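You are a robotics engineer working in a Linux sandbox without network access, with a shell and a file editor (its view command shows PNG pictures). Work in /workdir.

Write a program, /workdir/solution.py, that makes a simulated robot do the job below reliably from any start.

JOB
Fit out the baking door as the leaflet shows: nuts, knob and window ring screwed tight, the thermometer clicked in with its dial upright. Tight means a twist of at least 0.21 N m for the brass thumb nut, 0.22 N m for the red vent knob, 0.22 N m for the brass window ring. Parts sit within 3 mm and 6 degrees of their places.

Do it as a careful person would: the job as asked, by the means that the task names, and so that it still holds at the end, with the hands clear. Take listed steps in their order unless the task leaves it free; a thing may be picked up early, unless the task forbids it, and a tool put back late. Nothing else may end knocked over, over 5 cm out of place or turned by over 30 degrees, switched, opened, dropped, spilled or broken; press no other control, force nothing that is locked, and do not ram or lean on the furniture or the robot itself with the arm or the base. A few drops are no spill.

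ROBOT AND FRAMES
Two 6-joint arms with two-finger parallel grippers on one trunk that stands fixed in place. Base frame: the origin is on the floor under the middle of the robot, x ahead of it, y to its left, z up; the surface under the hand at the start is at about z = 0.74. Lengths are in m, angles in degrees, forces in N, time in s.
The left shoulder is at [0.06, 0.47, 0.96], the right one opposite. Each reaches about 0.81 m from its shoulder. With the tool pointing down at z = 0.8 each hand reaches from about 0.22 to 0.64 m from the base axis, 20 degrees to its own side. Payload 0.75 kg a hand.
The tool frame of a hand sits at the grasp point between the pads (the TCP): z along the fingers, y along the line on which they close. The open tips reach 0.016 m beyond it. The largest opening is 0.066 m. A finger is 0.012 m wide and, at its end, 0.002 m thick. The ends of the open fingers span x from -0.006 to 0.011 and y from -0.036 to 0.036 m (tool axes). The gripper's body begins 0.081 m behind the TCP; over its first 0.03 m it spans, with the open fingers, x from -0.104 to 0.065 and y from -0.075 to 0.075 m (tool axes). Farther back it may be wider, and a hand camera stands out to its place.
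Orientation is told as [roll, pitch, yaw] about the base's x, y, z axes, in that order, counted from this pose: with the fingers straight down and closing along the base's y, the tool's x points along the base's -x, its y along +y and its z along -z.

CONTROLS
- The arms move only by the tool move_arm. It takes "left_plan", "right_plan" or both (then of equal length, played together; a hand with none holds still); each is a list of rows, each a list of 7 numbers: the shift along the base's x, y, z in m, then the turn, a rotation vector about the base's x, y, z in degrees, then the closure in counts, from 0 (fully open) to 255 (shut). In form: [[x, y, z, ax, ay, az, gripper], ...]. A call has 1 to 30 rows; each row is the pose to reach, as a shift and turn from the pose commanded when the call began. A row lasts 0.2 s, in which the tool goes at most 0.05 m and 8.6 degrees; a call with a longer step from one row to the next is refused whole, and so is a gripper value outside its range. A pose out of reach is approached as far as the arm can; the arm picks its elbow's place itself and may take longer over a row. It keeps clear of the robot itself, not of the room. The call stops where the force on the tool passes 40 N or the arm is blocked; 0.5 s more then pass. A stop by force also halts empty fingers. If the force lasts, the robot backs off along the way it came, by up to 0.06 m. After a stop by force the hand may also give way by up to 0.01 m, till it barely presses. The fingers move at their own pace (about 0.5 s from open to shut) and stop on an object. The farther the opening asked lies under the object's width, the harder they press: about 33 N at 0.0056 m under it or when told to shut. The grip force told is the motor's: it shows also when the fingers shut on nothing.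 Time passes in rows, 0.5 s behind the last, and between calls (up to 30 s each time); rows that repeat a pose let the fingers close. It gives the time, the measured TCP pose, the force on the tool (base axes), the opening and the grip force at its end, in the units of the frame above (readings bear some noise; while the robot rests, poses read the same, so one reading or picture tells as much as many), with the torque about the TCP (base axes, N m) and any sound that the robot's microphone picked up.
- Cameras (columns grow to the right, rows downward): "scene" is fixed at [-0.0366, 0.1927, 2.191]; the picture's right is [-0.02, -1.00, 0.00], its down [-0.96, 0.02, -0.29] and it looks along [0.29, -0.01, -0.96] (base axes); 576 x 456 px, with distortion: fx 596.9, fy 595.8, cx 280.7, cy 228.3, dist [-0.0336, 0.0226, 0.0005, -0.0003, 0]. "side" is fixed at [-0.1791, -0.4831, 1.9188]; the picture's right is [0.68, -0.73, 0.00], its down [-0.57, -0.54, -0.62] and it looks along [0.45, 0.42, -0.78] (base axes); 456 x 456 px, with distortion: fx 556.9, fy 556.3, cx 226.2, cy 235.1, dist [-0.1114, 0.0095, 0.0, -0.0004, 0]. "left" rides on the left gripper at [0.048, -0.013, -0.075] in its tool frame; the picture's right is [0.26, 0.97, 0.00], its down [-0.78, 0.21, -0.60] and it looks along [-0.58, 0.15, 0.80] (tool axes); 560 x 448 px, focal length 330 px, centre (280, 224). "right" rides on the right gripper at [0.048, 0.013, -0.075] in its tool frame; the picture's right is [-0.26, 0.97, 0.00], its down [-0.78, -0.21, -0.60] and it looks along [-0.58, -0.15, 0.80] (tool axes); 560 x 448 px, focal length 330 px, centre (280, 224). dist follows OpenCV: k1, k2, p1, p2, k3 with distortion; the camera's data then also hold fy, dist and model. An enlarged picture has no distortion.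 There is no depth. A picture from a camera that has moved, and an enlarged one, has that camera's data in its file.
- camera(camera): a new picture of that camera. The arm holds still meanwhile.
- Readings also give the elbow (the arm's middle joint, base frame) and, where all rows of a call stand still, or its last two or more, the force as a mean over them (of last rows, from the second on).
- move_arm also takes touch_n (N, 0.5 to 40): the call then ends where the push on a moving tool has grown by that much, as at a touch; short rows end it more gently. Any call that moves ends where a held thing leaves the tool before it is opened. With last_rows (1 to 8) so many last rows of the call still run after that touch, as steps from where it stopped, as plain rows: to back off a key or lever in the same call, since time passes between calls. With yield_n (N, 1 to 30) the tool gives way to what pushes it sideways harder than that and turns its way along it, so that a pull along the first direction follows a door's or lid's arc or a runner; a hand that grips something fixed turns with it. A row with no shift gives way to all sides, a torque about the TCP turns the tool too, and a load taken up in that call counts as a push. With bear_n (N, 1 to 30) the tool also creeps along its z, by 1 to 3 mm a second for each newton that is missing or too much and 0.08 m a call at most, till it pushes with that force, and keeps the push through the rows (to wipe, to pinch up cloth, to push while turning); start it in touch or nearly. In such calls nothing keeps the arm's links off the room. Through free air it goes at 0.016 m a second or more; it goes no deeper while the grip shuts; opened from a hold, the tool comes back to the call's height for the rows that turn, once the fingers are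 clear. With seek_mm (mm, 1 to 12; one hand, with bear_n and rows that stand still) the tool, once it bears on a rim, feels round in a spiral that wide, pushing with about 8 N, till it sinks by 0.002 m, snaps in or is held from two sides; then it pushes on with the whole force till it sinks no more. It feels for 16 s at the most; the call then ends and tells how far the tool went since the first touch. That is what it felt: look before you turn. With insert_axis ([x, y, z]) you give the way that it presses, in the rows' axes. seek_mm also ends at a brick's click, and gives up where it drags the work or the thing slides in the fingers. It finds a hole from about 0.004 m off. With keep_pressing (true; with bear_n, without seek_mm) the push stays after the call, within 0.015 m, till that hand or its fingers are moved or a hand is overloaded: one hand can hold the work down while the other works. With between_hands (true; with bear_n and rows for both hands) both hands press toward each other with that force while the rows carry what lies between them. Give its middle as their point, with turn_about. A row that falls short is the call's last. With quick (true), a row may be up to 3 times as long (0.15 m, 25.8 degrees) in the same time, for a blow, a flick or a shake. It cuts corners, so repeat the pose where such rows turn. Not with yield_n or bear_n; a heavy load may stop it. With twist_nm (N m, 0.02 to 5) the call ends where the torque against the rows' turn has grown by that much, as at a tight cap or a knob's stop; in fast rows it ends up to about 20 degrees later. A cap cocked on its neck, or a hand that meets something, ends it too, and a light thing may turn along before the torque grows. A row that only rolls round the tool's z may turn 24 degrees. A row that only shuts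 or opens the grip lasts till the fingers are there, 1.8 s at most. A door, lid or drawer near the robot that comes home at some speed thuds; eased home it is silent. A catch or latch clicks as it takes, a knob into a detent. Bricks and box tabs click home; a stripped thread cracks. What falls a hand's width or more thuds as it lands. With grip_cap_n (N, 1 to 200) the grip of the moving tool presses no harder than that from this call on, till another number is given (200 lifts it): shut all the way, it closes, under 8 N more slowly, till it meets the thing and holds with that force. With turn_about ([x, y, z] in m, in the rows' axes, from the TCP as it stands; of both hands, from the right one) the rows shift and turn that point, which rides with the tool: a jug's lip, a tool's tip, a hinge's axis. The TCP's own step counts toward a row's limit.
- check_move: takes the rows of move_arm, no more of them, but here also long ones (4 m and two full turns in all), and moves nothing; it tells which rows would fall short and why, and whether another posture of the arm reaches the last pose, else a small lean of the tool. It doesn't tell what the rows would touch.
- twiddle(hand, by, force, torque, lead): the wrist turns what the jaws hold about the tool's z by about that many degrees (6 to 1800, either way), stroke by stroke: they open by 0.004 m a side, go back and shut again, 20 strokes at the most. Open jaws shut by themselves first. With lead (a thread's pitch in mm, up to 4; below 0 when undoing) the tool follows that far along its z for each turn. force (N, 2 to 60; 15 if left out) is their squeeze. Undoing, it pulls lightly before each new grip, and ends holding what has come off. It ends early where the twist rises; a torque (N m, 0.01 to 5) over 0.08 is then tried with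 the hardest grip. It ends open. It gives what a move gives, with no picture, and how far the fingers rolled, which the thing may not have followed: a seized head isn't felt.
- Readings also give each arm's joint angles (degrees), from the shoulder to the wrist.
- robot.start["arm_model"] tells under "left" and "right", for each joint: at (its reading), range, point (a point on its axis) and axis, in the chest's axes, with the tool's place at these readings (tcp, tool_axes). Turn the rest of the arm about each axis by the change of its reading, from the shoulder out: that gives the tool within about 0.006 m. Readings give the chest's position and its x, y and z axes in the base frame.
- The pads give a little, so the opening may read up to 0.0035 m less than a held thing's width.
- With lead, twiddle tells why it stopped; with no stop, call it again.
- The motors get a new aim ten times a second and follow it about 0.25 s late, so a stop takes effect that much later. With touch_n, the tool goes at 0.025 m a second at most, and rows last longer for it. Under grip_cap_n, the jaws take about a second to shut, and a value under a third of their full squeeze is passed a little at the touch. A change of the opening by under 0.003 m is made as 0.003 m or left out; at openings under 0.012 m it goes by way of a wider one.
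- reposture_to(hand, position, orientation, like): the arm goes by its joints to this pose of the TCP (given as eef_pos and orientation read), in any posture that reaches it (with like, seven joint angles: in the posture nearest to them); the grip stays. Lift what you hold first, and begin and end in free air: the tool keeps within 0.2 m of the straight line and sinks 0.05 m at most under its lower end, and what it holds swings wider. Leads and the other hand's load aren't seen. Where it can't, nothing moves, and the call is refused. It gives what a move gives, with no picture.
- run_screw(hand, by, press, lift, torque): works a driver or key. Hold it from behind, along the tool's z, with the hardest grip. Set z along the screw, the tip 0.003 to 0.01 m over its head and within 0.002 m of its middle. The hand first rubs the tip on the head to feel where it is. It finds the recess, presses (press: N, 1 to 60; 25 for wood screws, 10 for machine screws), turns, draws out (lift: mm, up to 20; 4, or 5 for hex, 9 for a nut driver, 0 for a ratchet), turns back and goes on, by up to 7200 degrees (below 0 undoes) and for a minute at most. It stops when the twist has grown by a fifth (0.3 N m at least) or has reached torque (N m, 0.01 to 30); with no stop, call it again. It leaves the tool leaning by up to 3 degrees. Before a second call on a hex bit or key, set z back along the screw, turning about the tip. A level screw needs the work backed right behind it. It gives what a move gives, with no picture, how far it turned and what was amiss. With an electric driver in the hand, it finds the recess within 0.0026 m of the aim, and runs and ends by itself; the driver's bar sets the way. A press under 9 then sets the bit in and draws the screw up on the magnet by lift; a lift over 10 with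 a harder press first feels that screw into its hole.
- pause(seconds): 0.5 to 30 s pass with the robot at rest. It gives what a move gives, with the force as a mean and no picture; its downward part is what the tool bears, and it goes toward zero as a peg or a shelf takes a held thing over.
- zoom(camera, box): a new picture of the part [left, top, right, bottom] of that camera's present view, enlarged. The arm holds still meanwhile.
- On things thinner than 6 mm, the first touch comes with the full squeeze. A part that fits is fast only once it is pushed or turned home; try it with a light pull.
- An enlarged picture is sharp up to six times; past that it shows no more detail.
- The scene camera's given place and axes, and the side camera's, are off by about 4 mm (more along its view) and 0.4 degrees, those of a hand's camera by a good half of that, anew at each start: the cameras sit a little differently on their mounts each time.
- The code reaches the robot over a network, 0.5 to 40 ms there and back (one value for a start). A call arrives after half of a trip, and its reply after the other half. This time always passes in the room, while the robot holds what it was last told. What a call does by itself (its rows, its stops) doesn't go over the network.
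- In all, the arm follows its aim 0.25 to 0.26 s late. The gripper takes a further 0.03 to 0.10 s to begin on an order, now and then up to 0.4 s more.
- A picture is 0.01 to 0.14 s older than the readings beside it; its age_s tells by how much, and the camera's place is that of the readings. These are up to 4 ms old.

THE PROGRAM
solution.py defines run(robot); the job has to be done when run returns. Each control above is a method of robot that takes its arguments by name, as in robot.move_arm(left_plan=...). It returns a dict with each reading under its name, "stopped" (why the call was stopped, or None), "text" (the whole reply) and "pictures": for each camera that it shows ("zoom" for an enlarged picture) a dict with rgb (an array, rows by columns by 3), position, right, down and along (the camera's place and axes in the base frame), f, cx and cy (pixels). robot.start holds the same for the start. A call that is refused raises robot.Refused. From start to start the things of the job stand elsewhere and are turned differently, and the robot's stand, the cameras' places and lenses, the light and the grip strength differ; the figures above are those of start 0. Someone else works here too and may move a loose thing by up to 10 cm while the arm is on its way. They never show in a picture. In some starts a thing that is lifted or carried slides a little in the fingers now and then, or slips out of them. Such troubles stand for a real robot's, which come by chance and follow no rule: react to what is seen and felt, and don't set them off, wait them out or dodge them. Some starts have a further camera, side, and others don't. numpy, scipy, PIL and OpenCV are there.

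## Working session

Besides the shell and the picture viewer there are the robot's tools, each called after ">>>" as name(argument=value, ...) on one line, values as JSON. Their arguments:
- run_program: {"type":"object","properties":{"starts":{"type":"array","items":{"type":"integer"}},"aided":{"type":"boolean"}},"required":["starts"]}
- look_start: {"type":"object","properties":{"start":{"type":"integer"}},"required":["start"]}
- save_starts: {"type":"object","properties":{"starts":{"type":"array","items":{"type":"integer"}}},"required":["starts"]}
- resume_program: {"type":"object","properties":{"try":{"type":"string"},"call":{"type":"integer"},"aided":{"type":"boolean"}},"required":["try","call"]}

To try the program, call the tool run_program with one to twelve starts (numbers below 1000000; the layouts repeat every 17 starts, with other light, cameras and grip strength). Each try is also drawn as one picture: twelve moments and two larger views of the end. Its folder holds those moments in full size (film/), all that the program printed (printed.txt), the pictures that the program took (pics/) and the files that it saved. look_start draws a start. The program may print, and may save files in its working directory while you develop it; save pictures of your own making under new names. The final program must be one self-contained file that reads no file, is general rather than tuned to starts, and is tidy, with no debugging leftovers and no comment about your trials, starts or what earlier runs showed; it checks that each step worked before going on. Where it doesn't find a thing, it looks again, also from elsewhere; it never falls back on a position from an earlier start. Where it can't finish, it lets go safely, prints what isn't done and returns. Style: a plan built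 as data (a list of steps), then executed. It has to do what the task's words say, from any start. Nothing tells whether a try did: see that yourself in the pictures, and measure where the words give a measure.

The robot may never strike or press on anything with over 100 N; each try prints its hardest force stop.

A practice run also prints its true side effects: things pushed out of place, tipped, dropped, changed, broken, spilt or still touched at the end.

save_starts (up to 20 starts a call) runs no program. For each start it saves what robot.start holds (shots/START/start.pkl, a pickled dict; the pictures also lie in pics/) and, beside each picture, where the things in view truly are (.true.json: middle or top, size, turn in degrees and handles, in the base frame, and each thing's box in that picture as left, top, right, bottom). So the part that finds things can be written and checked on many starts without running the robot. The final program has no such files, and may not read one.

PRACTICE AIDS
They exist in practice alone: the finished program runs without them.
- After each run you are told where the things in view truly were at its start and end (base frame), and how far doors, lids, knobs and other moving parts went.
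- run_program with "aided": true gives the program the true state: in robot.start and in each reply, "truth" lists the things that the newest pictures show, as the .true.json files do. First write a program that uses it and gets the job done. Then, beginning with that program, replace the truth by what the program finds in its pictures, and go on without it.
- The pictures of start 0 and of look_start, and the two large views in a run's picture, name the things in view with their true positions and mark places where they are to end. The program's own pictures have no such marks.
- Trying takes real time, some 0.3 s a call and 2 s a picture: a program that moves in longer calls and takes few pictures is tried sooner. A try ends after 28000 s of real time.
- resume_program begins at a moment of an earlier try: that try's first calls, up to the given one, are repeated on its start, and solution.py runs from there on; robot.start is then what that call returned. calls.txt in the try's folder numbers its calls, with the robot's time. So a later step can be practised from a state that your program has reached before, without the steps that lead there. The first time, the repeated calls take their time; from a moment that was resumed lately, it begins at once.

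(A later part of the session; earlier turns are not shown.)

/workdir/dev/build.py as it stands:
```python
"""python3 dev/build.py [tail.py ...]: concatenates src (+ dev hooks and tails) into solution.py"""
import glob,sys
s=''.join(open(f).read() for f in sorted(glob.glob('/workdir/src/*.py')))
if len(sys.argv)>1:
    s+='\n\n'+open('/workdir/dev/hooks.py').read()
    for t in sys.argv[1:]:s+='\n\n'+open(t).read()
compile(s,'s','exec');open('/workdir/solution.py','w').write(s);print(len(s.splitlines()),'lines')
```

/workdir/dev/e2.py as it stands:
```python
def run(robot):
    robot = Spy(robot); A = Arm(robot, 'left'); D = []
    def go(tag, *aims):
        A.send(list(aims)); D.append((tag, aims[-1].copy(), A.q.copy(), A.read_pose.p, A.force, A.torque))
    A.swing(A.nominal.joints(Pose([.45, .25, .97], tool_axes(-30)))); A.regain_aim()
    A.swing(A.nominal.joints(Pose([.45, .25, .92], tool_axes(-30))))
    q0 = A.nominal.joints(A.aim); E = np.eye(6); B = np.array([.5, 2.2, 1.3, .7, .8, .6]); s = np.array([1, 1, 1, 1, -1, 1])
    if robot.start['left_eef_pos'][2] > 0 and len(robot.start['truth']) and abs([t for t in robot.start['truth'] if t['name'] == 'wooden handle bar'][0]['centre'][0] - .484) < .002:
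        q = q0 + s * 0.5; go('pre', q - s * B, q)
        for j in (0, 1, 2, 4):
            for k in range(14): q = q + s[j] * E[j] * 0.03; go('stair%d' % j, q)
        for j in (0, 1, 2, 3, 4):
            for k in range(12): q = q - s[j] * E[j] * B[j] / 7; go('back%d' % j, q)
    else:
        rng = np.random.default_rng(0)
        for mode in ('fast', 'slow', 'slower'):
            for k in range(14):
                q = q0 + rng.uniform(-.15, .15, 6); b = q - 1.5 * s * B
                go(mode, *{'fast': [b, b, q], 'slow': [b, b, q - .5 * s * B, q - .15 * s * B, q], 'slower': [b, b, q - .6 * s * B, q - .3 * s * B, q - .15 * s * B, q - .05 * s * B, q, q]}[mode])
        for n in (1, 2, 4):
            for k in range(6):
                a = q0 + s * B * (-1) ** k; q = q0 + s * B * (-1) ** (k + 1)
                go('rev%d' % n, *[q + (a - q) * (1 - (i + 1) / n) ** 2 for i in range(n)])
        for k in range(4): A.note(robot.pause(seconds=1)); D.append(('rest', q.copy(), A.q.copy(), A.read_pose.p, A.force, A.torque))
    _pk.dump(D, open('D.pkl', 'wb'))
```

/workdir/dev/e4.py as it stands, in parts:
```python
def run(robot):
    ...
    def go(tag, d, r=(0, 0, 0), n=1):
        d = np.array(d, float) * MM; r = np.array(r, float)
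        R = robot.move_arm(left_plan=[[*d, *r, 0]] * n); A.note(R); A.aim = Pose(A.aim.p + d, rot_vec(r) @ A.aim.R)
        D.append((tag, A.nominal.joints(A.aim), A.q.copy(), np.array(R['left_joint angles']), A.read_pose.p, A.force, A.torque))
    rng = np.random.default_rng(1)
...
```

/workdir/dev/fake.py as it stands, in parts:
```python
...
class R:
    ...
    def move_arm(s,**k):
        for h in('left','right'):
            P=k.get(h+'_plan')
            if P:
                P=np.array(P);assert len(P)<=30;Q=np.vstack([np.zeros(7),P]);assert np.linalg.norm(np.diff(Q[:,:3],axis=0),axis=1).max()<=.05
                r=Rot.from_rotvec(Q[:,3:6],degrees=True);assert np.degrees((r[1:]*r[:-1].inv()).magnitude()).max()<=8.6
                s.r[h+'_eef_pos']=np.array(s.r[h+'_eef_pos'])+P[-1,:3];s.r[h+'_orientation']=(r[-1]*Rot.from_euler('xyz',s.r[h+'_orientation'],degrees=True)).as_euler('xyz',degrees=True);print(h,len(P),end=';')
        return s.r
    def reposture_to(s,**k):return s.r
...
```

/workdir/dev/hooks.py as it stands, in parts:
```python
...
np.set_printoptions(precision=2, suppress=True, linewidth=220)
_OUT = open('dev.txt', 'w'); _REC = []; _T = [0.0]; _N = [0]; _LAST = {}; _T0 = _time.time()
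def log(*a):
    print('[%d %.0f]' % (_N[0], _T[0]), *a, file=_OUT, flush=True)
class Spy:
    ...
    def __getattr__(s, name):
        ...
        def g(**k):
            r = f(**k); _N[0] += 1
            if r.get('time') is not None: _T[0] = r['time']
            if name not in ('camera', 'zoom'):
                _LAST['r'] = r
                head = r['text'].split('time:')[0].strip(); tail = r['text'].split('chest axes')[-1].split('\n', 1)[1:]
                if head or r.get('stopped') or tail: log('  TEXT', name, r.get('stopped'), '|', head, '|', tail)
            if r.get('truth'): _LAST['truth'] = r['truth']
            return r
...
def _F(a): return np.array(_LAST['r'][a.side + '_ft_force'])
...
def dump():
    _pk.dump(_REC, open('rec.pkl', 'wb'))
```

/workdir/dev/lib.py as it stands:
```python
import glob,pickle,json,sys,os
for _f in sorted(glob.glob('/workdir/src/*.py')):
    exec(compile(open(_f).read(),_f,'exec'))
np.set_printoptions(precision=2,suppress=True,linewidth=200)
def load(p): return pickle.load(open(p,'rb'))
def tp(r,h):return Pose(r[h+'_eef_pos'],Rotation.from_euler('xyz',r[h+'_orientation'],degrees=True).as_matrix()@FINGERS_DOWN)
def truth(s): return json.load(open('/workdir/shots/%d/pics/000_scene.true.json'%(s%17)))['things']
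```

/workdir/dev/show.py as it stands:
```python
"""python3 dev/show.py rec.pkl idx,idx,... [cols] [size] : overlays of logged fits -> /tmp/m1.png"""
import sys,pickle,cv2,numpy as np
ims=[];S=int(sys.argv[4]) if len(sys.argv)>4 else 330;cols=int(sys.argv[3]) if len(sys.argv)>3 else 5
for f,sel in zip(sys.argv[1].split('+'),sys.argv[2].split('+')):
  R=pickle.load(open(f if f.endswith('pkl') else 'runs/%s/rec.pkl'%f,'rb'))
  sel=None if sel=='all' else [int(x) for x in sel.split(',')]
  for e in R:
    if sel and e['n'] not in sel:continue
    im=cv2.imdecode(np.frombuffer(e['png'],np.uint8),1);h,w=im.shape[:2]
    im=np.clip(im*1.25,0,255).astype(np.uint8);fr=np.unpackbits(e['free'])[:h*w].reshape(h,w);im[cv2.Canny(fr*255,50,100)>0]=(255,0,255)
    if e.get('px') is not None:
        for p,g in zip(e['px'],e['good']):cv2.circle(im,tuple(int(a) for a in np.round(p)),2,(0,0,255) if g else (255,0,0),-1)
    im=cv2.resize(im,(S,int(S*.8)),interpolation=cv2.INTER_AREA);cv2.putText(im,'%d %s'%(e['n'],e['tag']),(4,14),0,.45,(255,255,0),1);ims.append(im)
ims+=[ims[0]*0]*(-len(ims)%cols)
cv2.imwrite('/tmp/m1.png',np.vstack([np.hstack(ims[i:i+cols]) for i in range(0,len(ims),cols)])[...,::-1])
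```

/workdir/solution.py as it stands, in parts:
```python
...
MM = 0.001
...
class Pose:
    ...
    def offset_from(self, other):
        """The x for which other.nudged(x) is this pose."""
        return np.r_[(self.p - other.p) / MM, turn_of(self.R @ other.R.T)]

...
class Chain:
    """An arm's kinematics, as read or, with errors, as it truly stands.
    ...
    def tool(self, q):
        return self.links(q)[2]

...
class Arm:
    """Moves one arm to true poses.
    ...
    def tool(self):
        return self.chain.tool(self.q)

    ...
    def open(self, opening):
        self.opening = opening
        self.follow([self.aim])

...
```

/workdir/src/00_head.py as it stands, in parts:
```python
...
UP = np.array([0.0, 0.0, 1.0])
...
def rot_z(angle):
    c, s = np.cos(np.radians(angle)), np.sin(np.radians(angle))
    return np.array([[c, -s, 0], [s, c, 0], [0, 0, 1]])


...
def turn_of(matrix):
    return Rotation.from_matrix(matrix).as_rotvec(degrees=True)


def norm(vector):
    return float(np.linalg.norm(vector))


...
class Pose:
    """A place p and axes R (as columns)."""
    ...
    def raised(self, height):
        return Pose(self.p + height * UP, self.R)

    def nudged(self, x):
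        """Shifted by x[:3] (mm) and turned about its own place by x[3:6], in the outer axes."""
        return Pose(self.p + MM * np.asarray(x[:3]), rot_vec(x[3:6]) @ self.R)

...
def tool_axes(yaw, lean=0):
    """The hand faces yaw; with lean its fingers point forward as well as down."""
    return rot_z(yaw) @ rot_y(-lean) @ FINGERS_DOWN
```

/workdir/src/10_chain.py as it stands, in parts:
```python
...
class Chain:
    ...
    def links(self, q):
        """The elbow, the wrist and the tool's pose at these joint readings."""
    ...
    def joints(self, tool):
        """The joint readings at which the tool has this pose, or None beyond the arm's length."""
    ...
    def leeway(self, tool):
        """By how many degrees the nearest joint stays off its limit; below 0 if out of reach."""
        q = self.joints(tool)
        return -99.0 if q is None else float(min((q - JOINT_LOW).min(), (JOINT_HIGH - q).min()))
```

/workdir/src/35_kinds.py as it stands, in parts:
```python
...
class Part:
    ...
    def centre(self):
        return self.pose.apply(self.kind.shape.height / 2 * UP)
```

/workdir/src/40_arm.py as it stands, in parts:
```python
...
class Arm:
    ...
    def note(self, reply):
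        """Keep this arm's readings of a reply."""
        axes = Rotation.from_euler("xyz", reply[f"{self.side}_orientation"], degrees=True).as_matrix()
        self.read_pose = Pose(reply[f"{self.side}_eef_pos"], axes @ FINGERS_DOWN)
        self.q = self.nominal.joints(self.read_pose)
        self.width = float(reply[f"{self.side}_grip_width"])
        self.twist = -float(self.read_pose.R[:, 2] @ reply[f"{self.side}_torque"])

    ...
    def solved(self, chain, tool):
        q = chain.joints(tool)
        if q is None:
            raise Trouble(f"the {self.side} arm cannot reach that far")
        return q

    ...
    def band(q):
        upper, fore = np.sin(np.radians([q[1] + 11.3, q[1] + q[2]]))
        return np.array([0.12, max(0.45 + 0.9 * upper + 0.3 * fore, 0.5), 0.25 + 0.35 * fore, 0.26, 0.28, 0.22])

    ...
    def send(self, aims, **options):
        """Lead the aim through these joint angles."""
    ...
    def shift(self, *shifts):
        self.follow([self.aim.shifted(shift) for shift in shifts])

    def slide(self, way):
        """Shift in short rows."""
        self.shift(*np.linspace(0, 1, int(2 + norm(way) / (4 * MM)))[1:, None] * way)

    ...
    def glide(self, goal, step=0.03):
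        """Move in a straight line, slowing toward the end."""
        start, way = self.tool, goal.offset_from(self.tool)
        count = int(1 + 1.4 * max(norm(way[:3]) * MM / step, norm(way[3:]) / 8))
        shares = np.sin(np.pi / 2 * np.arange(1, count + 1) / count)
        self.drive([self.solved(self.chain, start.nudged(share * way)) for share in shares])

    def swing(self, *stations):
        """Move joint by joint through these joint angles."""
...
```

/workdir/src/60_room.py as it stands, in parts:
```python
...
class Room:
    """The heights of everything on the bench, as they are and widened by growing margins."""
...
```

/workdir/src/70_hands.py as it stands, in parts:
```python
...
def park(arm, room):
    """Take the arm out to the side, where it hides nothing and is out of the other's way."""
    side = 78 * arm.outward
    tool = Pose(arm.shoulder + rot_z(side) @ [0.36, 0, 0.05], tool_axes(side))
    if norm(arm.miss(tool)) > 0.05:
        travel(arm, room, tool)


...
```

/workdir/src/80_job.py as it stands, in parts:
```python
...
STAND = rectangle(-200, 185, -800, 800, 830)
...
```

```bash
cd /workdir; cat > /tmp/x1.py <<'E'
exec(open('/workdir/dev/lib.py').read())
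D=load('runs/009_start5/D.pkl');ch=Chain(np.array([.06,.47,.96]))
def jac(q):
    t=ch.tool(q);J=np.array([ch.tool(q+1e-3*e).offset_from(t)/1e-3 for e in np.eye(6)]).T
    J[:3]*=MM*180/np.pi;return J
K=Arm.STIFFNESS
L=[];A=[];B=[]
for i,(tag,qa,q,qr,p,F,T) in enumerate(D):
    J=jac(q);L.append(qa-q);A.append(-J[:3].T@F);B.append(-J[3:].T@T)
    if i%4==0:print(tag,qa-q,F,T,A[-1],B[-1],qr[[0,1,3,4,5,6]]-q)
L,A,B=map(np.array,(L,A,B))
for j in range(6):
    X=np.c_[A[:,j],B[:,j],np.ones(len(L)),np.arange(len(L))/100];c=np.linalg.lstsq(X,L[:,j],rcond=None)[0];print(j,c,(L[:,j]-X@c).std(),L[:,j].std())
E
python3 /tmp/x1.py; cat runs/009_start5/solution.py | grep -n "def regain_aim" -A22 | head -60;  grep -n "def drive" -A32 runs/008_start1/solution.py
```

```text
pre [-0.58 -0.85  0.52  1.27 -1.09 -1.05] [ 9.5 -5.1  1.8] [ 0.12  0.17 -0.01] [-0.08  0.89  3.45 -0.    2.15  0.  ] [ 0.01 -0.21 -0.21 -0.03 -0.21 -0.01] [57.41  0.06 -0.1   2.01  0.11 -3.72]
shift2 [-0.61 -0.37  0.52  1.3  -1.07 -1.11] [ 7.6 -4.   2.5] [0.16 0.19 0.01] [-0.09  1.22  3.1  -0.01  1.71  0.  ] [-0.01 -0.24 -0.24 -0.04 -0.24  0.01] [57.38  0.16 -0.19  2.03  0.11 -3.78]
shift2 [-0.64 -0.    0.75  1.32 -1.27 -1.18] [ 5.7 -2.8  3.6] [0.11 0.21 0.03] [-0.14  1.71  2.82 -0.03  1.27  0.  ] [-0.03 -0.24 -0.24  0.01 -0.24  0.03] [57.35  0.1  -0.11  2.05 -0.03 -3.84]
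shift.3 [-0.61  0.2   0.53  1.32 -1.16 -1.17] [ 4. -3.  2.] [0.11 0.17 0.  ] [0.3  0.99 1.99 0.15 0.99 0.  ] [ 0.   -0.2  -0.2  -0.01 -0.2   0.  ] [57.37  0.06 -0.05  2.06  0.06 -3.83]
shift.3 [-0.67  0.28  0.52  1.33 -1.12 -1.23] [ 3.2 -3.   3.5] [0.09 0.18 0.05] [0.47 1.65 2.22 0.23 0.85 0.  ] [-0.05 -0.2  -0.2   0.02 -0.2   0.05] [57.32  0.06 -0.1   2.06  0.   -3.99]
shift.3 [-0.62  0.31  0.51  1.33 -1.14 -1.19] [ 3.1 -1.6  2.6] [ 0.14  0.2  -0.03] [-0.05  1.23  1.75 -0.    0.7   0.  ] [ 0.03 -0.24 -0.24 -0.03 -0.24 -0.03] [57.37  0.03 -0.15  2.06  0.09 -3.94]
tiny [-0.65  0.58  0.38  1.34 -1.08 -1.24] [ 2.3 -1.9  2.1] [0.1  0.22 0.  ] [0.24 1.01 1.45 0.12 0.59 0.  ] [-0.   -0.24 -0.24  0.02 -0.24  0.  ] [57.34  0.12 -0.07  2.07  0.02 -3.99]
tiny [-0.58  0.98  0.36  1.26 -1.05 -1.08] [ 2.  -1.1  4. ] [0.13 0.21 0.01] [-0.01  1.85  1.83  0.02  0.47  0.  ] [-0.01 -0.25 -0.25 -0.01 -0.25  0.01] [57.4   0.12 -0.13  1.98  0.08 -3.82]
tiny [-0.62  1.03  0.26  1.27 -0.9  -1.24] [ 1.7 -0.6  3.3] [ 0.12  0.22 -0.02] [-0.13  1.54  1.48 -0.04  0.37  0.  ] [ 0.02 -0.25 -0.25 -0.01 -0.25 -0.02] [57.37  0.14 -0.22  2.    0.15 -3.98]
yaw [-0.62  1.08 -0.12  1.28 -0.54 -1.38] [-1.9  1.1  1.7] [-0.07 -0.11 -0.01] [-0.02  0.65 -0.2  -0.01 -0.43  0.  ] [ 0.01  0.13  0.13  0.    0.13 -0.01] [57.38  0.12 -0.24  1.99  0.21 -1.9 ]
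yaw [-0.66  1.09 -0.12  1.39 -0.63 -1.29] [-4.1  2.5  0.9] [-0.04 -0.07 -0.02] [-0.09  0.13 -1.26 -0.05 -0.95  0.  ] [ 0.02  0.08  0.08 -0.01  0.08 -0.02] [57.34  0.14 -0.14  2.07  0.12  0.81]
pitch [-0.65  1.2   0.01  1.41 -0.86 -1.41] [ 0.  -0.7  3.2] [ 0.09  0.23 -0.02] [0.27 1.44 1.   0.12 0.08 0.  ] [ 0.02 -0.24 -0.24  0.02 -0.25 -0.02] [57.36  0.11 -0.08  2.08 -0.    1.81]
pitch [-0.66  1.34 -0.21  1.43 -0.57 -1.34] [ 1.8 -0.8  5.3] [0.09 0.22 0.  ] [-0.08  2.49  2.1  -0.01  0.41  0.  ] [ 0.   -0.24 -0.24  0.02 -0.24  0.  ] [57.35  0.15 -0.14  2.09  0.11  1.88]
pitch [-0.61  1.34 -0.25  1.34 -0.54 -1.27] [0.7 0.7 3.2] [0.05 0.1  0.  ] [-0.42  1.44  0.96 -0.16  0.06  0.  ] [-0.   -0.11 -0.11  0.   -0.11  0.  ] [57.4   0.05 -0.07  2.09  0.05  1.96]
pitchrep [-0.64  1.23 -0.44  1.38 -0.64 -1.33] [-2.8  1.5  2.1] [ 0.03  0.11 -0.02] [ 0.02  0.65 -0.52  0.01 -0.64  0.  ] [ 0.02 -0.11 -0.11  0.01 -0.11 -0.02] [57.38  0.09 -0.11  2.12  0.13  1.92]
pitchrep [-0.67  1.38 -0.4   1.39 -0.43 -1.39] [ 1.1 -1.7  3.9] [0.11 0.2  0.01] [0.42 1.9  1.63 0.18 0.35 0.  ] [-0.01 -0.23 -0.23  0.   -0.23  0.01] [57.34  0.09 -0.08  2.13  0.11  1.86]
pitchrep [-0.65  1.35 -0.51  1.42 -0.59 -1.4 ] [-2.8  0.9  1.5] [-0.03 -0.04 -0.01] [ 0.25  0.37 -0.62  0.1  -0.58  0.  ] [ 0.01  0.05  0.05  0.    0.05 -0.01] [57.37  0.17 -0.16  2.16  0.11  1.87]
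shift2b [-0.65  1.45 -0.35  1.44 -0.64 -1.43] [ 1.4 -0.5  4.3] [ 0.13  0.21 -0.03] [-0.11  2.07  1.61 -0.03  0.28  0.  ] [ 0.03 -0.25 -0.25 -0.03 -0.25 -0.03] [57.36  0.08 -0.13  2.16  0.07  1.85]
shift2b [-0.64  1.53 -0.51  1.46 -0.46 -1.45] [ 1.3 -1.3  3.3] [ 0.12  0.23 -0.01] [0.22 1.67 1.46 0.1  0.34 0.  ] [ 0.01 -0.26 -0.26 -0.   -0.26 -0.01] [57.38  0.16 -0.17  2.18  0.13  1.84]
shift2b [-0.65  1.49 -0.64  1.48 -0.4  -1.5 ] [ 1.2 -1.1  4.4] [0.11 0.25 0.01] [0.17 2.15 1.66 0.08 0.3  0.  ] [-0.01 -0.27 -0.27  0.03 -0.27  0.01] [57.37  0.1  -0.14  2.19  0.16  1.8 ]
rest [-0.63  1.36 -0.67  1.48 -0.44 -1.49] [-1.5  0.2  3.2] [0.12 0.17 0.03] [ 0.25  1.24  0.28  0.1  -0.3   0.  ] [-0.03 -0.21 -0.21 -0.   -0.21  0.03] [57.38  0.07 -0.17  2.2   0.02  1.81]
rest [-0.66  1.28 -0.71  1.48 -0.32 -1.52] [-1.2  0.5  2.5] [0.07 0.15 0.  ] [ 0.06  0.94  0.15  0.03 -0.27  0.  ] [-0.   -0.17 -0.17  0.01 -0.17  0.  ] [57.36  0.09 -0.11  2.2   0.14  1.78]
pitchonly [-0.64  1.06 -0.41  1.48 -0.8  -1.5 ] [-1.5  0.7  3.3] [0.09 0.12 0.02] [ 0.05  1.25  0.21  0.02 -0.35  0.  ] [-0.02 -0.15 -0.15 -0.01 -0.15  0.02] [57.37  0.03 -0.1   2.2   0.09  1.79]
pitchonly [-0.66  0.73 -0.24  1.36 -0.84 -1.47] [ 2.7 -0.9  1.3] [0.07 0.17 0.01] [-0.23  0.94  1.34 -0.08  0.56  0.  ] [-0.01 -0.18 -0.18  0.02 -0.18  0.01] [57.35  0.13 -0.13  1.88  0.01  1.82]
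pitchonly [-0.65  0.38 -0.28  1.6  -0.84 -1.61] [ 4.9 -3.3  0.2] [ 0.15  0.18 -0.06] [0.22 0.88 2.22 0.1  1.17 0.  ] [ 0.06 -0.23 -0.23 -0.07 -0.23 -0.06] [57.36  0.11 -0.15  2.42  0.06  1.58]
roll [-0.62  0.21 -0.5   1.47 -0.62 -0.72] [ 6.3 -3.3 -0.1] [0.06 0.2  0.04] [-0.08  0.93  2.61 -0.01  1.42  0.  ] [-0.04 -0.2  -0.2   0.06 -0.2   0.04] [ 57.39   0.11  -0.16   2.2    0.02 -16.73]
roll [-0.64  0.2  -0.38  1.51 -1.18 -1.15] [-1.2  0.1 -0.1] [0.03 0.1  0.01] [ 0.22 -0.19 -0.43  0.08 -0.22  0.  ] [-0.01 -0.1  -0.1   0.02 -0.1   0.01] [ 57.37   0.09  -0.05   2.24   0.06 -57.56]
roll [-0.66  0.25  0.2   1.37 -2.01 -1.09] [-3.9  2.9  0.1] [-0.06 -0.18 -0.02] [-0.28 -0.6  -1.74 -0.12 -0.96  0.  ] [ 0.02  0.19  0.19 -0.04  0.19 -0.02] [ 57.25   0.14  -0.16   2.     0.13 -97.4 ]
shift6 [-0.65 -0.99  0.1   1.3  -2.08 -0.89] [-4.1  2.2 -3.5] [-0.13 -0.22  0.  ] [ 0.03 -2.14 -2.54 -0.01 -0.89  0.  ] [ 0.    0.26  0.26  0.01  0.26 -0.  ] [  57.36    0.05   -0.14    1.84   -0.02 -117.12]
shift6 [-0.65 -1.8   0.08  1.28 -2.06 -0.9 ] [-0.4  0.7 -6.3] [-0.09 -0.22  0.01] [-0.18 -2.82 -1.79 -0.09 -0.06  0.  ] [-0.01  0.24  0.24 -0.02  0.24  0.01] [  57.36    0.07   -0.13    1.83    0.05 -117.15]
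shift6 [-0.65 -1.86  0.29  1.24 -2.21 -0.81] [-0.2  0.4 -6.2] [-0.11 -0.22  0.01] [-0.11 -2.74 -1.7  -0.06  0.01  0.  ] [-0.01  0.25  0.25 -0.    0.25  0.01] [  57.36    0.08   -0.13    1.8     0.04 -117.09]
0 [ 0.   -0.09 -0.62 -0.03] 0.021618299252759522 0.024430175069116804
1 [ 1.    2.74 -0.57  1.09] 0.41015347908044303 0.886608531067788
2 [ 0.12  2.1   0.63 -0.86] 0.28797741570353785 0.4164806384359264
3 [ 0.2  -0.28  1.3   0.15] 0.0817516599128824 0.09598552117339508
4 [-0.28 -2.83 -1.26  0.01] 0.35852709124727355 0.5111357370930405
5 [ 0.    2.45 -1.3   0.  ] 0.2039000944707663 0.21358944804197913
796:    def regain_aim(self):
797-        """In free air: give the arm an aim that is known exactly."""
798-        angles = Rotation.from_matrix(self.read_pose.R @ FINGERS_DOWN).as_euler("xyz", degrees=True)
799-        self.aim, self.play, self.astray = self.read_pose, np.zeros(6), False
800-        self.note(self.robot.reposture_to(hand=self.side, position=self.aim.p.tolist(), orientation=angles.tolist()))
801-
802-    # -- the hand camera
803-
804-    def look(self, points=None):
805-        """A picture from the hand camera, enlarged around these points if any are given."""
806-        if points is None:
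807-            picture = self.robot.camera(camera=self.side)["pictures"][self.side]
808-        else:
809-            local = (self.tool @ self.mount).local(points)
810-            pixels = np.array([280, 224]) + 330 * local[:, :2] / np.maximum(local[:, 2:], 0.01)
811-            half = np.array([1.25, 1]) * np.clip((np.ptp(pixels, axis=0) / [2.5, 2]).max(), 50, 224)
812-            middle = np.clip((pixels.min(0) + pixels.max(0)) / 2, half, [560, 448] - half)
813-            box = np.r_[middle - half, middle + half].tolist()
814-            picture = self.robot.zoom(camera=self.side, box=box)["pictures"]["zoom"]
815-        view = View(picture)
816-        q = self.nominal.joints(view.told @ self.told_mount.inverse())
817-        self.q = q
818-        view.pose = self.tool @ self.mount
711:    def drive(self, path, touching=False, push=0, **options):
712-        """Take the joints through a path; push is a further lead of each joint."""
713-        last, play = self.q, self.play
714-        centre = self.nominal.joints(self.aim) - last - play
715-        aims = []
716-        for q in path:
717-            moving = np.abs(q - last) > 0.02
718-            lead = np.where(moving, np.sign(q - last) * self.band(q), play)
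719-            if not aims and np.abs(lead - play).max() > 0.5:
720-                aims.append(last + centre + play + 0.8 * (lead - play) + push)
721-            last, play = np.where(moving, q, last), lead
722-            aims.append(last + centre + play + push)
723-        self.send(aims, **options)
724-        self.play = aims[-1] - centre - self.q if touching else play
725-
726-    def relax(self):
727-        """Stop pushing: friction alone holds the arm where it is."""
728-        aim, self.play = self.nominal.joints(self.aim) - self.play, np.zeros(6)
729-        self.send([aim])
730-
731-    def joints_for(self, goal, tip):
732-        """Joint angles that bring the tip to its goal, sparing shoulder and elbow a slight turn back."""
733-        q = self.chain.joints(goal)
734-        if q is None:
735-            raise Trouble(f"the {self.side} arm cannot reach that far")
736-        change = q - self.q
737-        spared = (change * self.play < 0) & (np.abs(change) < [0, 0.3, 0.7, 0, 0, 0])
738-        if spared.any():
739-            slopes = self.slopes(q, tip) / np.array([0.1, 0.1, 1.0, 0.5, 0.5, 0.5])[:, None]
740-            q[~spared] += np.linalg.lstsq(slopes[:, ~spared], slopes[:, spared] @ change[spared], rcond=None)[0]
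741-            q[spared] = self.q[spared]
742-        return q
743-
```

```bash
cd /workdir; cat > /tmp/x1.py <<'E'
exec(open('/workdir/dev/lib.py').read())
D=load('runs/009_start5/D.pkl');ch=Chain(np.array([.06,.47,.96]))
def jac(q):
    t=ch.tool(q);J=np.array([ch.tool(q+1e-3*e).offset_from(t)/1e-3 for e in np.eye(6)]).T
    J[:3]*=MM*180/np.pi;return J
K=Arm.STIFFNESS
def H1(J,F,T):
    tw=-J[3:,3:].T@T
    # F=-pinv(Jv^T) tau  ->  Jv Jv^T F = -Jv tau
    ta=np.linalg.solve(J[:3,:3],-J[:3]@J[:3].T@F-J[:3,3:]@tw);return np.r_[ta,tw]
def H2(J,F,T):
    tw=-J[3:,3:].T@T;return np.r_[-J[:3,:3].T@F,tw]
def H3(J,F,T):
    tw=-J[3:,3:].T@T;return np.r_[-J[:3,:3].T@F-J[3:,:3].T@T,tw]
def H4(J,F,T):   # force at the wrist
    tw=-J[3:,3:].T@T;Jw=J[:3,:3]-np.cross(J[3:,:3].T,0.1997*J[3:,5]).T
    return np.r_[-Jw.T@F,tw]
def H5(J,F,T):   # exact force, torque apart
    # F is the force part of the exact 6x6 solution
    tw=-J[3:,3:].T@T;T2=np.linalg.solve(J[3:,3:].T,-tw-J[:3,3:].T@F);return -J.T@np.r_[F,T2]
for H in (H1,H2,H3,H4,H5):
  L=np.array([d[1]-d[2] for d in D]);E=np.array([H(jac(d[2]),d[5],d[6]) for d in D]);tags=[d[0] for d in D]
  grp=np.array([{'pre':0,'shift2':0,'shift.3':0,'shift2b':1,'rest':1,'shift6':2}.get(t,-1) for t in tags]);m=grp>=0
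  out=[]
  for j in range(6):
    X=np.c_[E[m,j],np.eye(3)[grp[m]]];c=np.linalg.lstsq(X,L[m,j],rcond=None)[0];out.append('K %.2f res %.2f/%.2f'%(1/c[0],(L[m,j]-X@c).std(),(L[m,j]-X[:,1:]@np.linalg.lstsq(X[:,1:],L[m,j],rcond=None)[0]).std()))
  print(H.__name__,out)
E
python3 /tmp/x1.py
```

```text
H1 ['K -114.52 res 0.02/0.02', 'K 1.60 res 0.19/0.33', 'K 12.81 res 0.10/0.12', 'K -42.19 res 0.02/0.02', 'K 0.96 res 0.08/0.08', 'K 10.66 res 0.04/0.04']
H2 ['K -95.61 res 0.02/0.02', 'K 2.06 res 0.27/0.33', 'K 8.41 res 0.10/0.12', 'K -42.19 res 0.02/0.02', 'K 0.96 res 0.08/0.08', 'K 10.66 res 0.04/0.04']
H3 ['K -104.30 res 0.02/0.02', 'K 1.96 res 0.27/0.33', 'K 8.26 res 0.10/0.12', 'K -42.19 res 0.02/0.02', 'K 0.96 res 0.08/0.08', 'K 10.66 res 0.04/0.04']
H4 ['K -104.72 res 0.02/0.02', 'K 1.83 res 0.14/0.33', 'K 4.49 res 0.10/0.12', 'K -42.19 res 0.02/0.02', 'K 0.96 res 0.08/0.08', 'K 10.66 res 0.04/0.04']
H5 ['K -115.29 res 0.02/0.02', 'K 1.83 res 0.14/0.33', 'K 4.39 res 0.10/0.12', 'K -42.19 res 0.02/0.02', 'K 0.96 res 0.08/0.08', 'K 10.66 res 0.04/0.04']
```

```bash
cd /workdir; for s in 11 3 7; do grep "^\[[0-9 ]*\] door [lr]" runs/011_start$s/dev.txt | cut -c1-100 | tail -n +13; done; grep -n "swing\|TROUBLE" runs/011_start11/dev.txt | cut -c1-130 | head -24; python3 dev/show.py 011_start11+011_start3 111,124,141+58,79,95 4 390
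```

```text
[48 129] door right True [-0.28 -0.17 -0.11 -0.03  0.11  0.11]
[112 242] door left True [-0.29 -0.82  0.23 -0.04 -0.08 -0.1 ]
[125 255] door left True [-0.49  0.12  0.67 -0.05 -0.05 -0.06]
[142 274] door left True [-0.17  0.26  0.26 -0.01 -0.02 -0.02]
[159 294] door left True [-0.23  0.05  0.18 -0.    0.   -0.02]
[59 150] door right True [ 0.79  0.58  0.99 -0.03 -0.05  0.05]
[60 151] door right True [-0.34 -0.21 -0.26  0.02  0.01 -0.  ]
[90 203] door right None [ 0.01  0.02 -0.01  0.01 -0.01 -0.01]
2:[2 9]   swing l 1 q [78.  0. 95. -1. 85.  0.] miss [-1.05  2.33 -2.6   0.83  0.54  0.1 ]
3:[3 13]   swing r 1 q [-78.   0.  96.   0.  84.  -0.] miss [ 2.05 -1.23  0.2  -0.22  0.06 -0.1 ]
6:[12 29]   swing l 1 q [-44.  -7. 116.  -0.  56.  -2.] miss [ 0.27 -5.14  1.9   0.44 -0.53  0.24]
8:[15 31]   swing l 1 q [-41.  20.  86.  -2.  63.   1.] miss [ 0.17  1.94  4.74  0.45 -0.42  0.3 ]
10:[17 34]   swing l 1 q [-40.  21.  84.  -8.  64. -62.] miss [-1.97  2.71  0.22 -1.08  0.2  -0.54]
12:[19 39]   swing l 1 q [-33.  17.  92.  -5.  59.  80.] miss [ 0.04 -0.8  -0.12 -0.85 -2.25  0.61]
14:[22 52]   swing l 1 q [ -37.   29.   67.   -5.   84. -147.] miss [ 0.11 -1.35 -0.67 -1.6  -1.7  -0.18]
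16:[26 67]   swing l 1 q [-37.  39.  50.   1.  91. 145.] miss [ 0.73 -1.02 -2.19 -1.74 -1.11  0.21]
19:[29 77]   swing l 1 q [75.  4. 89. -1. 92. -3.] miss [ -1.29   0.77 -13.82   2.2   -1.07   0.03]
20:[31 86]   swing r 1 q [56. 17. 86. -1. 63.  2.] miss [-2.61  1.53  4.53 -0.   -0.    0.17]
22:[34 88]   swing r 1 q [53. 40. 53.  1. 75. -1.] miss [ 2.63  0.61  9.07  0.44 -0.95 -0.24]
24:[36 91]   swing r 1 q [ 51.  42.  49.  -3.  75. -68.] miss [-1.59  0.23  2.4  -0.11 -2.07 -0.57]
26:[38 96]   swing r 1 q [57. 42. 45. -1. 77. 73.] miss [  0.22  -3.29 -21.8    1.31   0.79   0.93]
28:[41 109]   swing r 1 q [  50.   44.   39.   -0.   95. -155.] miss [ -2.21  -1.65 -13.83   1.86  -2.37   0.17]
30:[45 124]   swing r 1 q [ 53.  45.  37.   5.  96. 138.] miss [ -2.12  -5.14 -11.72   1.71  -1.67   0.51]
32:[47 129]   swing r 1 q [56. 45. 50. -8. 64. 21.] miss [ -1.84  -3.32 -12.88   2.11  -1.57  -0.62]
36:[50 137] TROUBLE the right arm is held up
38:[55 141]   swing l 1 q [75.  3. 90. -1. 91. -2.] miss [  1.61   3.12 -14.26   1.51  -0.54   0.23]
39:[58 149] TROUBLE the right arm is held up
41:[63 154]   swing r 1 q [-76.   0.  91.   1.  90.  -0.] miss [ -5.1   -4.43 -23.61  -1.71  -0.67  -0.33]
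43:[73 174]   swing r 1 q [40. 32. 75.  2. 74.  8.] miss [  3.66  -2.75 -19.08   0.52  -1.04   0.31]
52:[85 192]   swing r 1 q [53. 44. 56.  2. 80.  6.] miss [ 2.06 -0.99  6.09  0.34 -0.52  0.01]
64:[99 219]   swing r 1 q [-77.  -1.  96.   1.  84.  -1.] miss [-0.49 -1.27 -6.11  0.37 -0.02 -0.01]
65:[101 230]   swing l 1 q [-66.  45.  59.  30.  69. 104.] miss [ 3.3   1.6  -0.02 -1.44 -0.68  0.03]
```

View /tmp/m1.png

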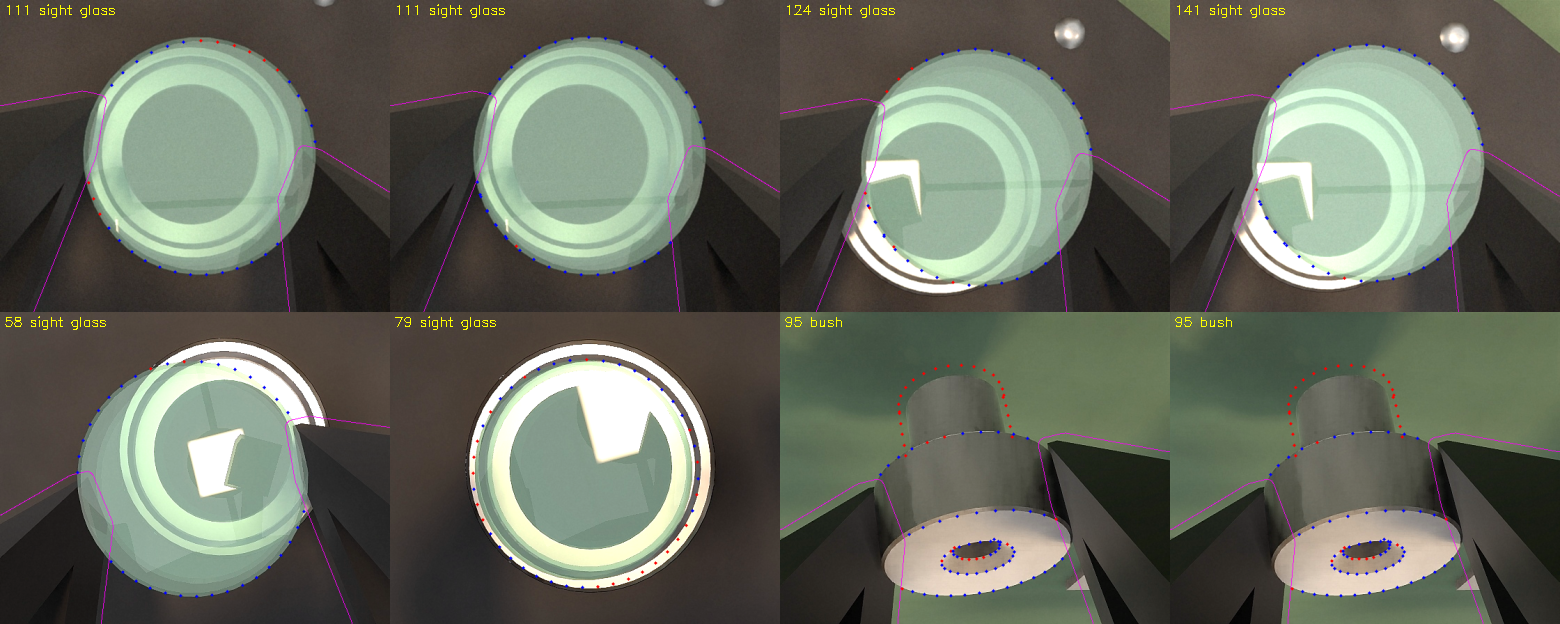

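```bash
cd /workdir; cat > /tmp/x1.py <<'E'
exec(open('/workdir/dev/lib.py').read())
D=load('runs/009_start5/D.pkl');ch=Chain(np.array([.06,.47,.96]))
def jac(q):
    t=ch.tool(q);J=np.array([ch.tool(q+1e-3*e).offset_from(t)/1e-3 for e in np.eye(6)]).T
    J[:3]*=MM*180/np.pi;return J
K=Arm.STIFFNESS
def H5(J,F,T):
    tw=-J[3:,3:].T@T;T2=np.linalg.solve(J[3:,3:].T,-tw-J[:3,3:].T@F);return -J.T@np.r_[F,T2]
A=rot_z(-30)
for i,(tag,qa,q,qr,p,F,T) in enumerate(D):
    if i%3:continue
    play=H5(jac(q),F,T)/K;o=ch.tool(qa).offset_from(ch.tool(q+play));c=ch.tool(qa).offset_from(ch.tool(D[0][1]))
    print('%-9s'%tag,'cmd',np.r_[c[:3]@A,c[3:]@A].round(1),'play',play,'cmd-(q+play)',np.r_[o[:3]@A,o[3:]@A])
E
python3 /tmp/x1.py
```

```text
pre       cmd [0. 0. 0. 0. 0. 0.] play [-0.02 -1.01  0.42 -0.1  -0.24 -0.03] cmd-(q+play) [ 2.46  0.36 -1.76  1.34 -0.56  0.14]
shift2    cmd [-0. -0. -6. -0. -0.  0.] play [ 0.24 -0.61  0.31 -0.08 -0.28  0.14] cmd-(q+play) [ 1.74 -2.13 -2.21  1.33 -0.41  0.06]
shift2    cmd [ -0.   0. -12.   0.   0.   0.] play [-0.26 -0.48  0.43 -0.03 -0.24  0.08] cmd-(q+play) [ 2.59  1.76 -2.56  1.28 -0.49  0.5 ]
shift2    cmd [ -0.   0. -18.   0.  -0.  -0.] play [-0.14  0.15  0.54  0.03 -0.3   0.08] cmd-(q+play) [ 3.37  0.61  1.09  1.24 -0.88  0.41]
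shift.3   cmd [ -0.    0.  -20.6  -0.    0.    0. ] play [ 0.21 -0.14  0.3  -0.06 -0.23  0.02] cmd-(q+play) [ 1.96 -1.77 -3.82  1.32 -0.32 -0.03]
shift.3   cmd [  0.    0.  -21.5   0.   -0.    0. ] play [ 0.05  0.15  0.41 -0.04 -0.26  0.24] cmd-(q+play) [ 2.21 -0.96 -1.47  1.31 -0.48  0.36]
shift.3   cmd [ -0.    0.  -22.4   0.    0.    0. ] play [ 0.01  0.31  0.44 -0.12 -0.23 -0.04] cmd-(q+play) [ 2.37 -0.02 -0.36  1.39 -0.71  0.09]
shift.3   cmd [ -0.    0.  -23.3   0.   -0.    0. ] play [-0.06  0.26  0.41 -0.01 -0.25 -0.09] cmd-(q+play) [ 2.57  0.19 -1.04  1.28 -0.61  0.15]
tiny      cmd [  0.    0.  -27.6  -0.    0.    0. ] play [ 0.17  0.12  0.24  0.06 -0.28  0.02] cmd-(q+play) [ 1.85 -2.05 -4.23  1.21 -0.17  0.06]
tiny      cmd [ -0.    0.  -33.6   0.    0.    0. ] play [-0.01  0.87  0.42 -0.03 -0.29  0.24] cmd-(q+play) [ 2.85 -0.42  0.    1.22 -0.68  0.31]
tiny      cmd [ -0.    0.  -39.6   0.    0.    0. ] play [-0.    0.68  0.39 -0.15 -0.27 -0.15] cmd-(q+play) [ 2.68  0.04 -2.31  1.33 -0.48 -0.02]
yaw       cmd [ -0.    0.  -45.6  -0.    0.    0.3] play [-0.16  1.22  0.59 -0.15 -0.27 -0.15] cmd-(q+play) [ 4.36  1.3   3.72  1.35 -1.11  0.23]
yaw       cmd [ -0.    0.  -51.6  -0.    0.    1.2] play [-0.01  0.83  0.14  0.02  0.15 -0.07] cmd-(q+play) [ 3.61 -0.57 -0.62  1.17 -0.68  0.23]
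yaw       cmd [ -0.    0.  -57.6  -0.    0.    2.1] play [-0.12  0.98  0.46 -0.12 -0.23 -0.37] cmd-(q+play) [ 3.81  0.56  0.35  1.39 -0.55 -0.12]
yaw       cmd [ -0.    0.  -63.6  -0.    0.    3. ] play [ 0.39  1.01  0.42 -0.3  -0.26 -0.43] cmd-(q+play) [ 3.14 -2.57  0.3   1.55 -0.57 -0.47]
pitch     cmd [ -0.    0.  -69.6   0.    0.3   3. ] play [-0.22  0.76  0.43  0.21 -0.3  -0.02] cmd-(q+play) [ 3.78  0.4  -1.84  1.09 -0.31  0.35]
pitch     cmd [ -0.    0.  -75.6   0.    0.6   3. ] play [-0.05  1.28  0.56  0.09 -0.27  0.02] cmd-(q+play) [ 5.42 -0.44  3.12  1.22 -0.98  0.17]
pitch     cmd [ -0.    0.  -81.6   0.    0.9   3. ] play [-0.18  0.83  0.43 -0.1  -0.27 -0.09] cmd-(q+play) [ 4.41  1.23 -1.24  1.39 -0.4   0.11]
pitch     cmd [  0.    0.  -87.6   0.    1.2   3. ] play [ 0.06  1.06  0.52 -0.01 -0.25  0.19] cmd-(q+play) [ 5.29 -1.02  1.13  1.24 -0.75  0.17]
pitchrep  cmd [ -0.    0.  -93.6   0.    1.5   3. ] play [-0.04  0.75  0.19  0.01 -0.31  0.19] cmd-(q+play) [ 3.5  -0.27 -2.15  1.23 -0.25  0.29]
pitchrep  cmd [ -0.    0.  -99.6   0.    1.8   3. ] play [ 0.28  0.91  0.41  0.02 -0.26  0.08] cmd-(q+play) [ 4.65 -3.04 -0.07  1.24 -0.47 -0.16]
pitchrep  cmd [  -0.     0.  -105.6    0.1    2.1    3. ] play [-0.17  1.16  0.52  0.1  -0.28  0.13] cmd-(q+play) [ 5.83  0.34  1.51  1.19 -0.82  0.38]
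pitchrep  cmd [  -0.     0.  -111.6    0.1    2.4    3. ] play [ 0.18  0.74  0.46 -0.03 -0.27  0.02] cmd-(q+play) [ 5.34 -1.81 -1.51  1.31 -0.45 -0.15]
shift2b   cmd [  -0.     0.  -117.6    0.1    2.4    3. ] play [-0.08  0.99  0.49  0.19 -0.29  0.35] cmd-(q+play) [ 5.8  -0.52  0.04  1.13 -0.62  0.56]
shift2b   cmd [   0.     0.  -123.6    0.1    2.4    3. ] play [ 0.16  0.74  0.33 -0.   -0.3  -0.03] cmd-(q+play) [ 4.15 -1.72 -2.48  1.28 -0.19 -0.17]
shift2b   cmd [  -0.     0.  -129.6    0.1    2.4    3. ] play [-0.05  1.07  0.5  -0.05 -0.25  0.13] cmd-(q+play) [ 6.11 -0.07  0.58  1.33 -0.74  0.18]
rest      cmd [  -0.     0.  -131.6    0.1    2.4    3. ] play [ 0.13  0.76  0.1   0.01 -0.23  0.19] cmd-(q+play) [ 4.05 -1.58 -1.85  1.28 -0.24  0.09]
rest      cmd [  -0.     0.  -131.6    0.1    2.4    3. ] play [ 0.09  1.17  0.23 -0.08 -0.22 -0.04] cmd-(q+play) [ 5.97 -1.1   2.61  1.37 -0.89 -0.15]
rest      cmd [  -0.     0.  -131.6    0.1    2.4    3. ] play [ 0.04  0.72  0.1   0.03 -0.19  0.01] cmd-(q+play) [ 4.27 -1.08 -0.97  1.26 -0.34  0.02]
pitchonly cmd [  -0.     0.  -131.6    0.1    2.3    3. ] play [-0.04  0.79  0.06 -0.   -0.14  0.12] cmd-(q+play) [ 4.64 -0.18 -0.29  1.3  -0.68  0.19]
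pitchonly cmd [   0.     0.  -131.6    0.     1.8    3. ] play [-0.06  0.43  0.37 -0.08 -0.29 -0.2 ] cmd-(q+play) [ 4.98  0.44 -0.86  1.44 -0.72 -0.15]
pitchonly cmd [  -0.     0.  -131.6    0.     1.4    3. ] play [-0.17  0.52  0.44  0.17 -0.22  0.07] cmd-(q+play) [ 6.09 -0.19  1.38  1.03 -1.21  0.38]
pitchonly cmd [   0.     0.  -131.6    0.     0.9    3. ] play [ 0.2  -0.36  0.31 -0.27 -0.26 -0.31] cmd-(q+play) [ 4.07 -1.13 -3.23  1.56 -0.39 -0.6 ]
roll      cmd [  -0.     0.  -131.6    0.1    0.6   -2. ] play [ 0.24 -0.06  0.27 -0.18 -0.07  0.01] cmd-(q+play) [ 5.22 -1.51  0.43  1.43 -0.93 -0.36]
roll      cmd [  -0.     0.  -131.6    0.2    0.7  -17. ] play [ 0.36  0.11 -0.43 -0.22  0.24 -0.12] cmd-(q+play) [ 4.72 -2.09 -0.74  1.5  -1.22 -0.75]
roll      cmd [  -0.     0.  -131.6    0.3    0.8  -32. ] play [ 0.16 -0.07 -0.36 -0.24 -0.07 -0.21] cmd-(q+play) [ 3.7  -0.89 -3.44  1.61 -1.07 -0.64]
roll      cmd [  -0.     0.  -131.6    0.4    0.8  -47. ] play [-0.19  0.38 -0.23 -0.15  0.21 -0.12] cmd-(q+play) [ 5.26  0.89 -0.94  1.31 -1.9  -0.35]
shift6    cmd [  -0.     0.  -125.6    0.5    0.9  -57. ] play [-0.3  -0.21 -0.54  0.07  0.27  0.09] cmd-(q+play) [ 4.12  0.94 -1.53  1.07 -1.88 -0.  ]
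shift6    cmd [   0.     0.  -107.6    0.5    0.9  -57. ] play [-0.08 -1.61 -0.58  0.06  0.28  0.03] cmd-(q+play) [ 4.42 -0.45 -1.7   1.12 -1.85 -0.2 ]
shift6    cmd [  0.    0.  -89.6   0.5   0.9 -57. ] play [-0.05 -1.75 -0.65  0.15  0.26 -0.03] cmd-(q+play) [ 3.39 -1.2  -3.33  1.03 -1.61 -0.27]
shift6    cmd [ -0.    0.  -71.6   0.5   0.9 -57. ] play [-0.08 -1.72 -0.56 -0.01  0.28  0.04] cmd-(q+play) [ 3.97 -0.34 -3.09  1.18 -1.75 -0.23]
```

```bash
cd /workdir
python3 - <<'E'
s=open('dev/hooks.py').read()
s=s.replace("""                _LAST['r'] = r
""","""                _LAST['r'] = r; _RAW.append((_N[0], name, k, {a: b for a, b in r.items() if a not in ('pictures', 'text', 'truth', 'arm_model')}, r['text'] if 'stop' in r['text'] or 'short' in r['text'] else ''))
""").replace("_REC = [];","_REC = []; _RAW = [];").replace("    _pk.dump(_REC, open('rec.pkl', 'wb'))","    _pk.dump(_REC, open('rec.pkl', 'wb')); _pk.dump(_RAW, open('raw.pkl', 'wb'))")
s=s.replace("tail = r['text'].split('chest axes')[-1].split('\\n', 1)[1:]","tail = [l for l in r['text'].split('chest axes')[-1].split('\\n')[1:] if not l.startswith('stops so far')]")
open('dev/hooks.py','w').write(s)
E
cat > dev/e5.py <<'E'
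def drive(self, path, touching=False, push=0):
    last, lead = self.q, np.clip(self.lead, -self.band(self.q), self.band(self.q))
    aims, run = [], np.zeros(6)
    for q in path:
        step = np.where(np.abs(q - last) > 0.02, q - last, 0)
        ahead = np.where(step != 0, np.sign(step) * self.band(q), lead)
        if not aims and np.abs(ahead - lead).max() > 0.5:
            aims.append(last + lead + 0.8 * (ahead - lead) + push)
        last, lead, run = last + step, ahead, np.where(run * step < 0, 0, run) + step
        aims.append(last + lead + push)
    self.send(aims)
    D.append(('drive', self.side, aims[-1], self.q, run, _F(self), np.array(_LAST['r'][self.side + '_torque']), last))
Arm.drive = drive
D = []
_follow = Arm.follow
def follow(self, aims, **o):
    out, last = [], self.aim
    for a in aims:
        d = a.offset_from(last)
        out += [last.nudged(d / 2), a] if norm(d[3:]) > 6.1 and norm(d[3:]) < 8.7 and norm(turn_of(a.R @ self.aim.R.T)) > 50 else [a]; last = a
    _follow(self, out, **o)
Arm.follow = follow
def run(robot):
    robot = Spy(robot); rng = np.random.default_rng(int(robot.start['left_eef_pos'][0] * 1e4))
    try:
        arms = [Arm(robot, 'left'), Arm(robot, 'right')]; rm = Room([STAND])
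        for A in arms:
            log('start', A.read_pose.p, robot.start[A.side + '_orientation'])
            r = robot.reposture_to(hand=A.side, position=A.read_pose.p.tolist(), orientation=robot.start[A.side + '_orientation'], like=robot.start[A.side + '_joint angles']); A.note(r)
            log('reposture', A.aim.offset_from(A.read_pose)); park(A, rm)
        A = arms[int(rng.integers(2))]
        for k in range(9):
            while True:
                g = Pose([rng.uniform(.25, .55), A.outward * rng.uniform(-.05, .6), .93], tool_axes(rng.uniform(-180, 180), rng.uniform(0, 25)))
                if A.chain.leeway(g) > 5 and A.chain.leeway(g.raised(-.06)) > 5 and A.chain.joints(g)[2] > 42 and norm(turn_of(g.R @ A.tool.R.T)) < 110 and abs(A.chain.joints(g)[5] - A.q[5]) < 120: break
            A.swing(A.chain.joints(g)); A.glide(g.raised(-.03))
            g = g.raised(-.05); A.glide(g, .015)
            sinking = A.solved(A.nominal, A.read_pose.raised(-0.01)) - A.q
            sense = np.array([1, 1, np.sign(sinking[2]), 0, 0, 0])
            back = A.nominal.links(A.q - sense * (2.1 * A.band(A.q) + 0.15))[1] - A.nominal.links(A.q)[1]
            back = back * min(1, 0.04 / norm(back)) + 5 * MM * UP
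            mode = k % 3; out = []
            for _ in range(4):
                miss = A.miss(g)
                A.shift(*(miss + share * back for share in ((0.8, 1, 0.5, 0.15, 0), (0.8, 1, 1, 0.6, 0.3, 0.15, 0.07, 0.02, 0), (0.9, 1.2, .3, 0))[mode])); out.append(A.miss(g) * 1e3)
            t = A.tool
            for _ in range(2):
                A.slide(-4 * MM * UP); out.append((A.tool.p - t.p) * 1e3)
            log('mode', mode, 'q', A.q.round(), 'sink', sinking, np.array(out).round(1).tolist())
            A.glide(g.raised(.03))
        r = robot.move_arm(**{A.side + '_plan': [[*(.045 * k * rot_z(A.q[0])[:, 0]), 0, 0, 0, 0] for k in range(1, 9)]}); log(r['stopped'], r['text'])
    except Exception: log(_tb.format_exc()); print(_tb.format_exc()[-500:])
    _pk.dump(D, open('D.pkl', 'wb')); dump(); print(_N[0], 'calls', '%.0f s' % (_time.time() - _T0))
E
python3 dev/build.py dev/e5.py; timeout 100 python3 - <<'E'
s=open('dev/fake.py').read().replace("assert np.degrees((r[1:]*r[:-1].inv()).magnitude()).max()<=8.6","assert np.degrees((r[1:]*r[:-1].inv()).magnitude()).max()<=24")
open('dev/fake.py','w').write(s)
E
timeout 100 python3 dev/fake.py 1 | tail -c 400
```

```text
1854 lines
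ft 5;left 2;left 2;left 3;left 15;left 3;left 3;left 9;left 9;left 9;left 9;left 2;left 2;left 3;left 10;left 3;left 3;left 4;left 4;left 4;left 4;left 2;left 2;left 3;left 7;left 3;left 2;left 5;left 5;left 5;left 5;left 2;left 2;left 3;left 10;left 2;left 2;left 9;left 9;left 9;left 9;left 2;left 2;left 3;left 15;left 3;left 2;left 4;left 4;left 4;left 4;left 2;left 2;left 3;left 8;97 calls 1 s
```

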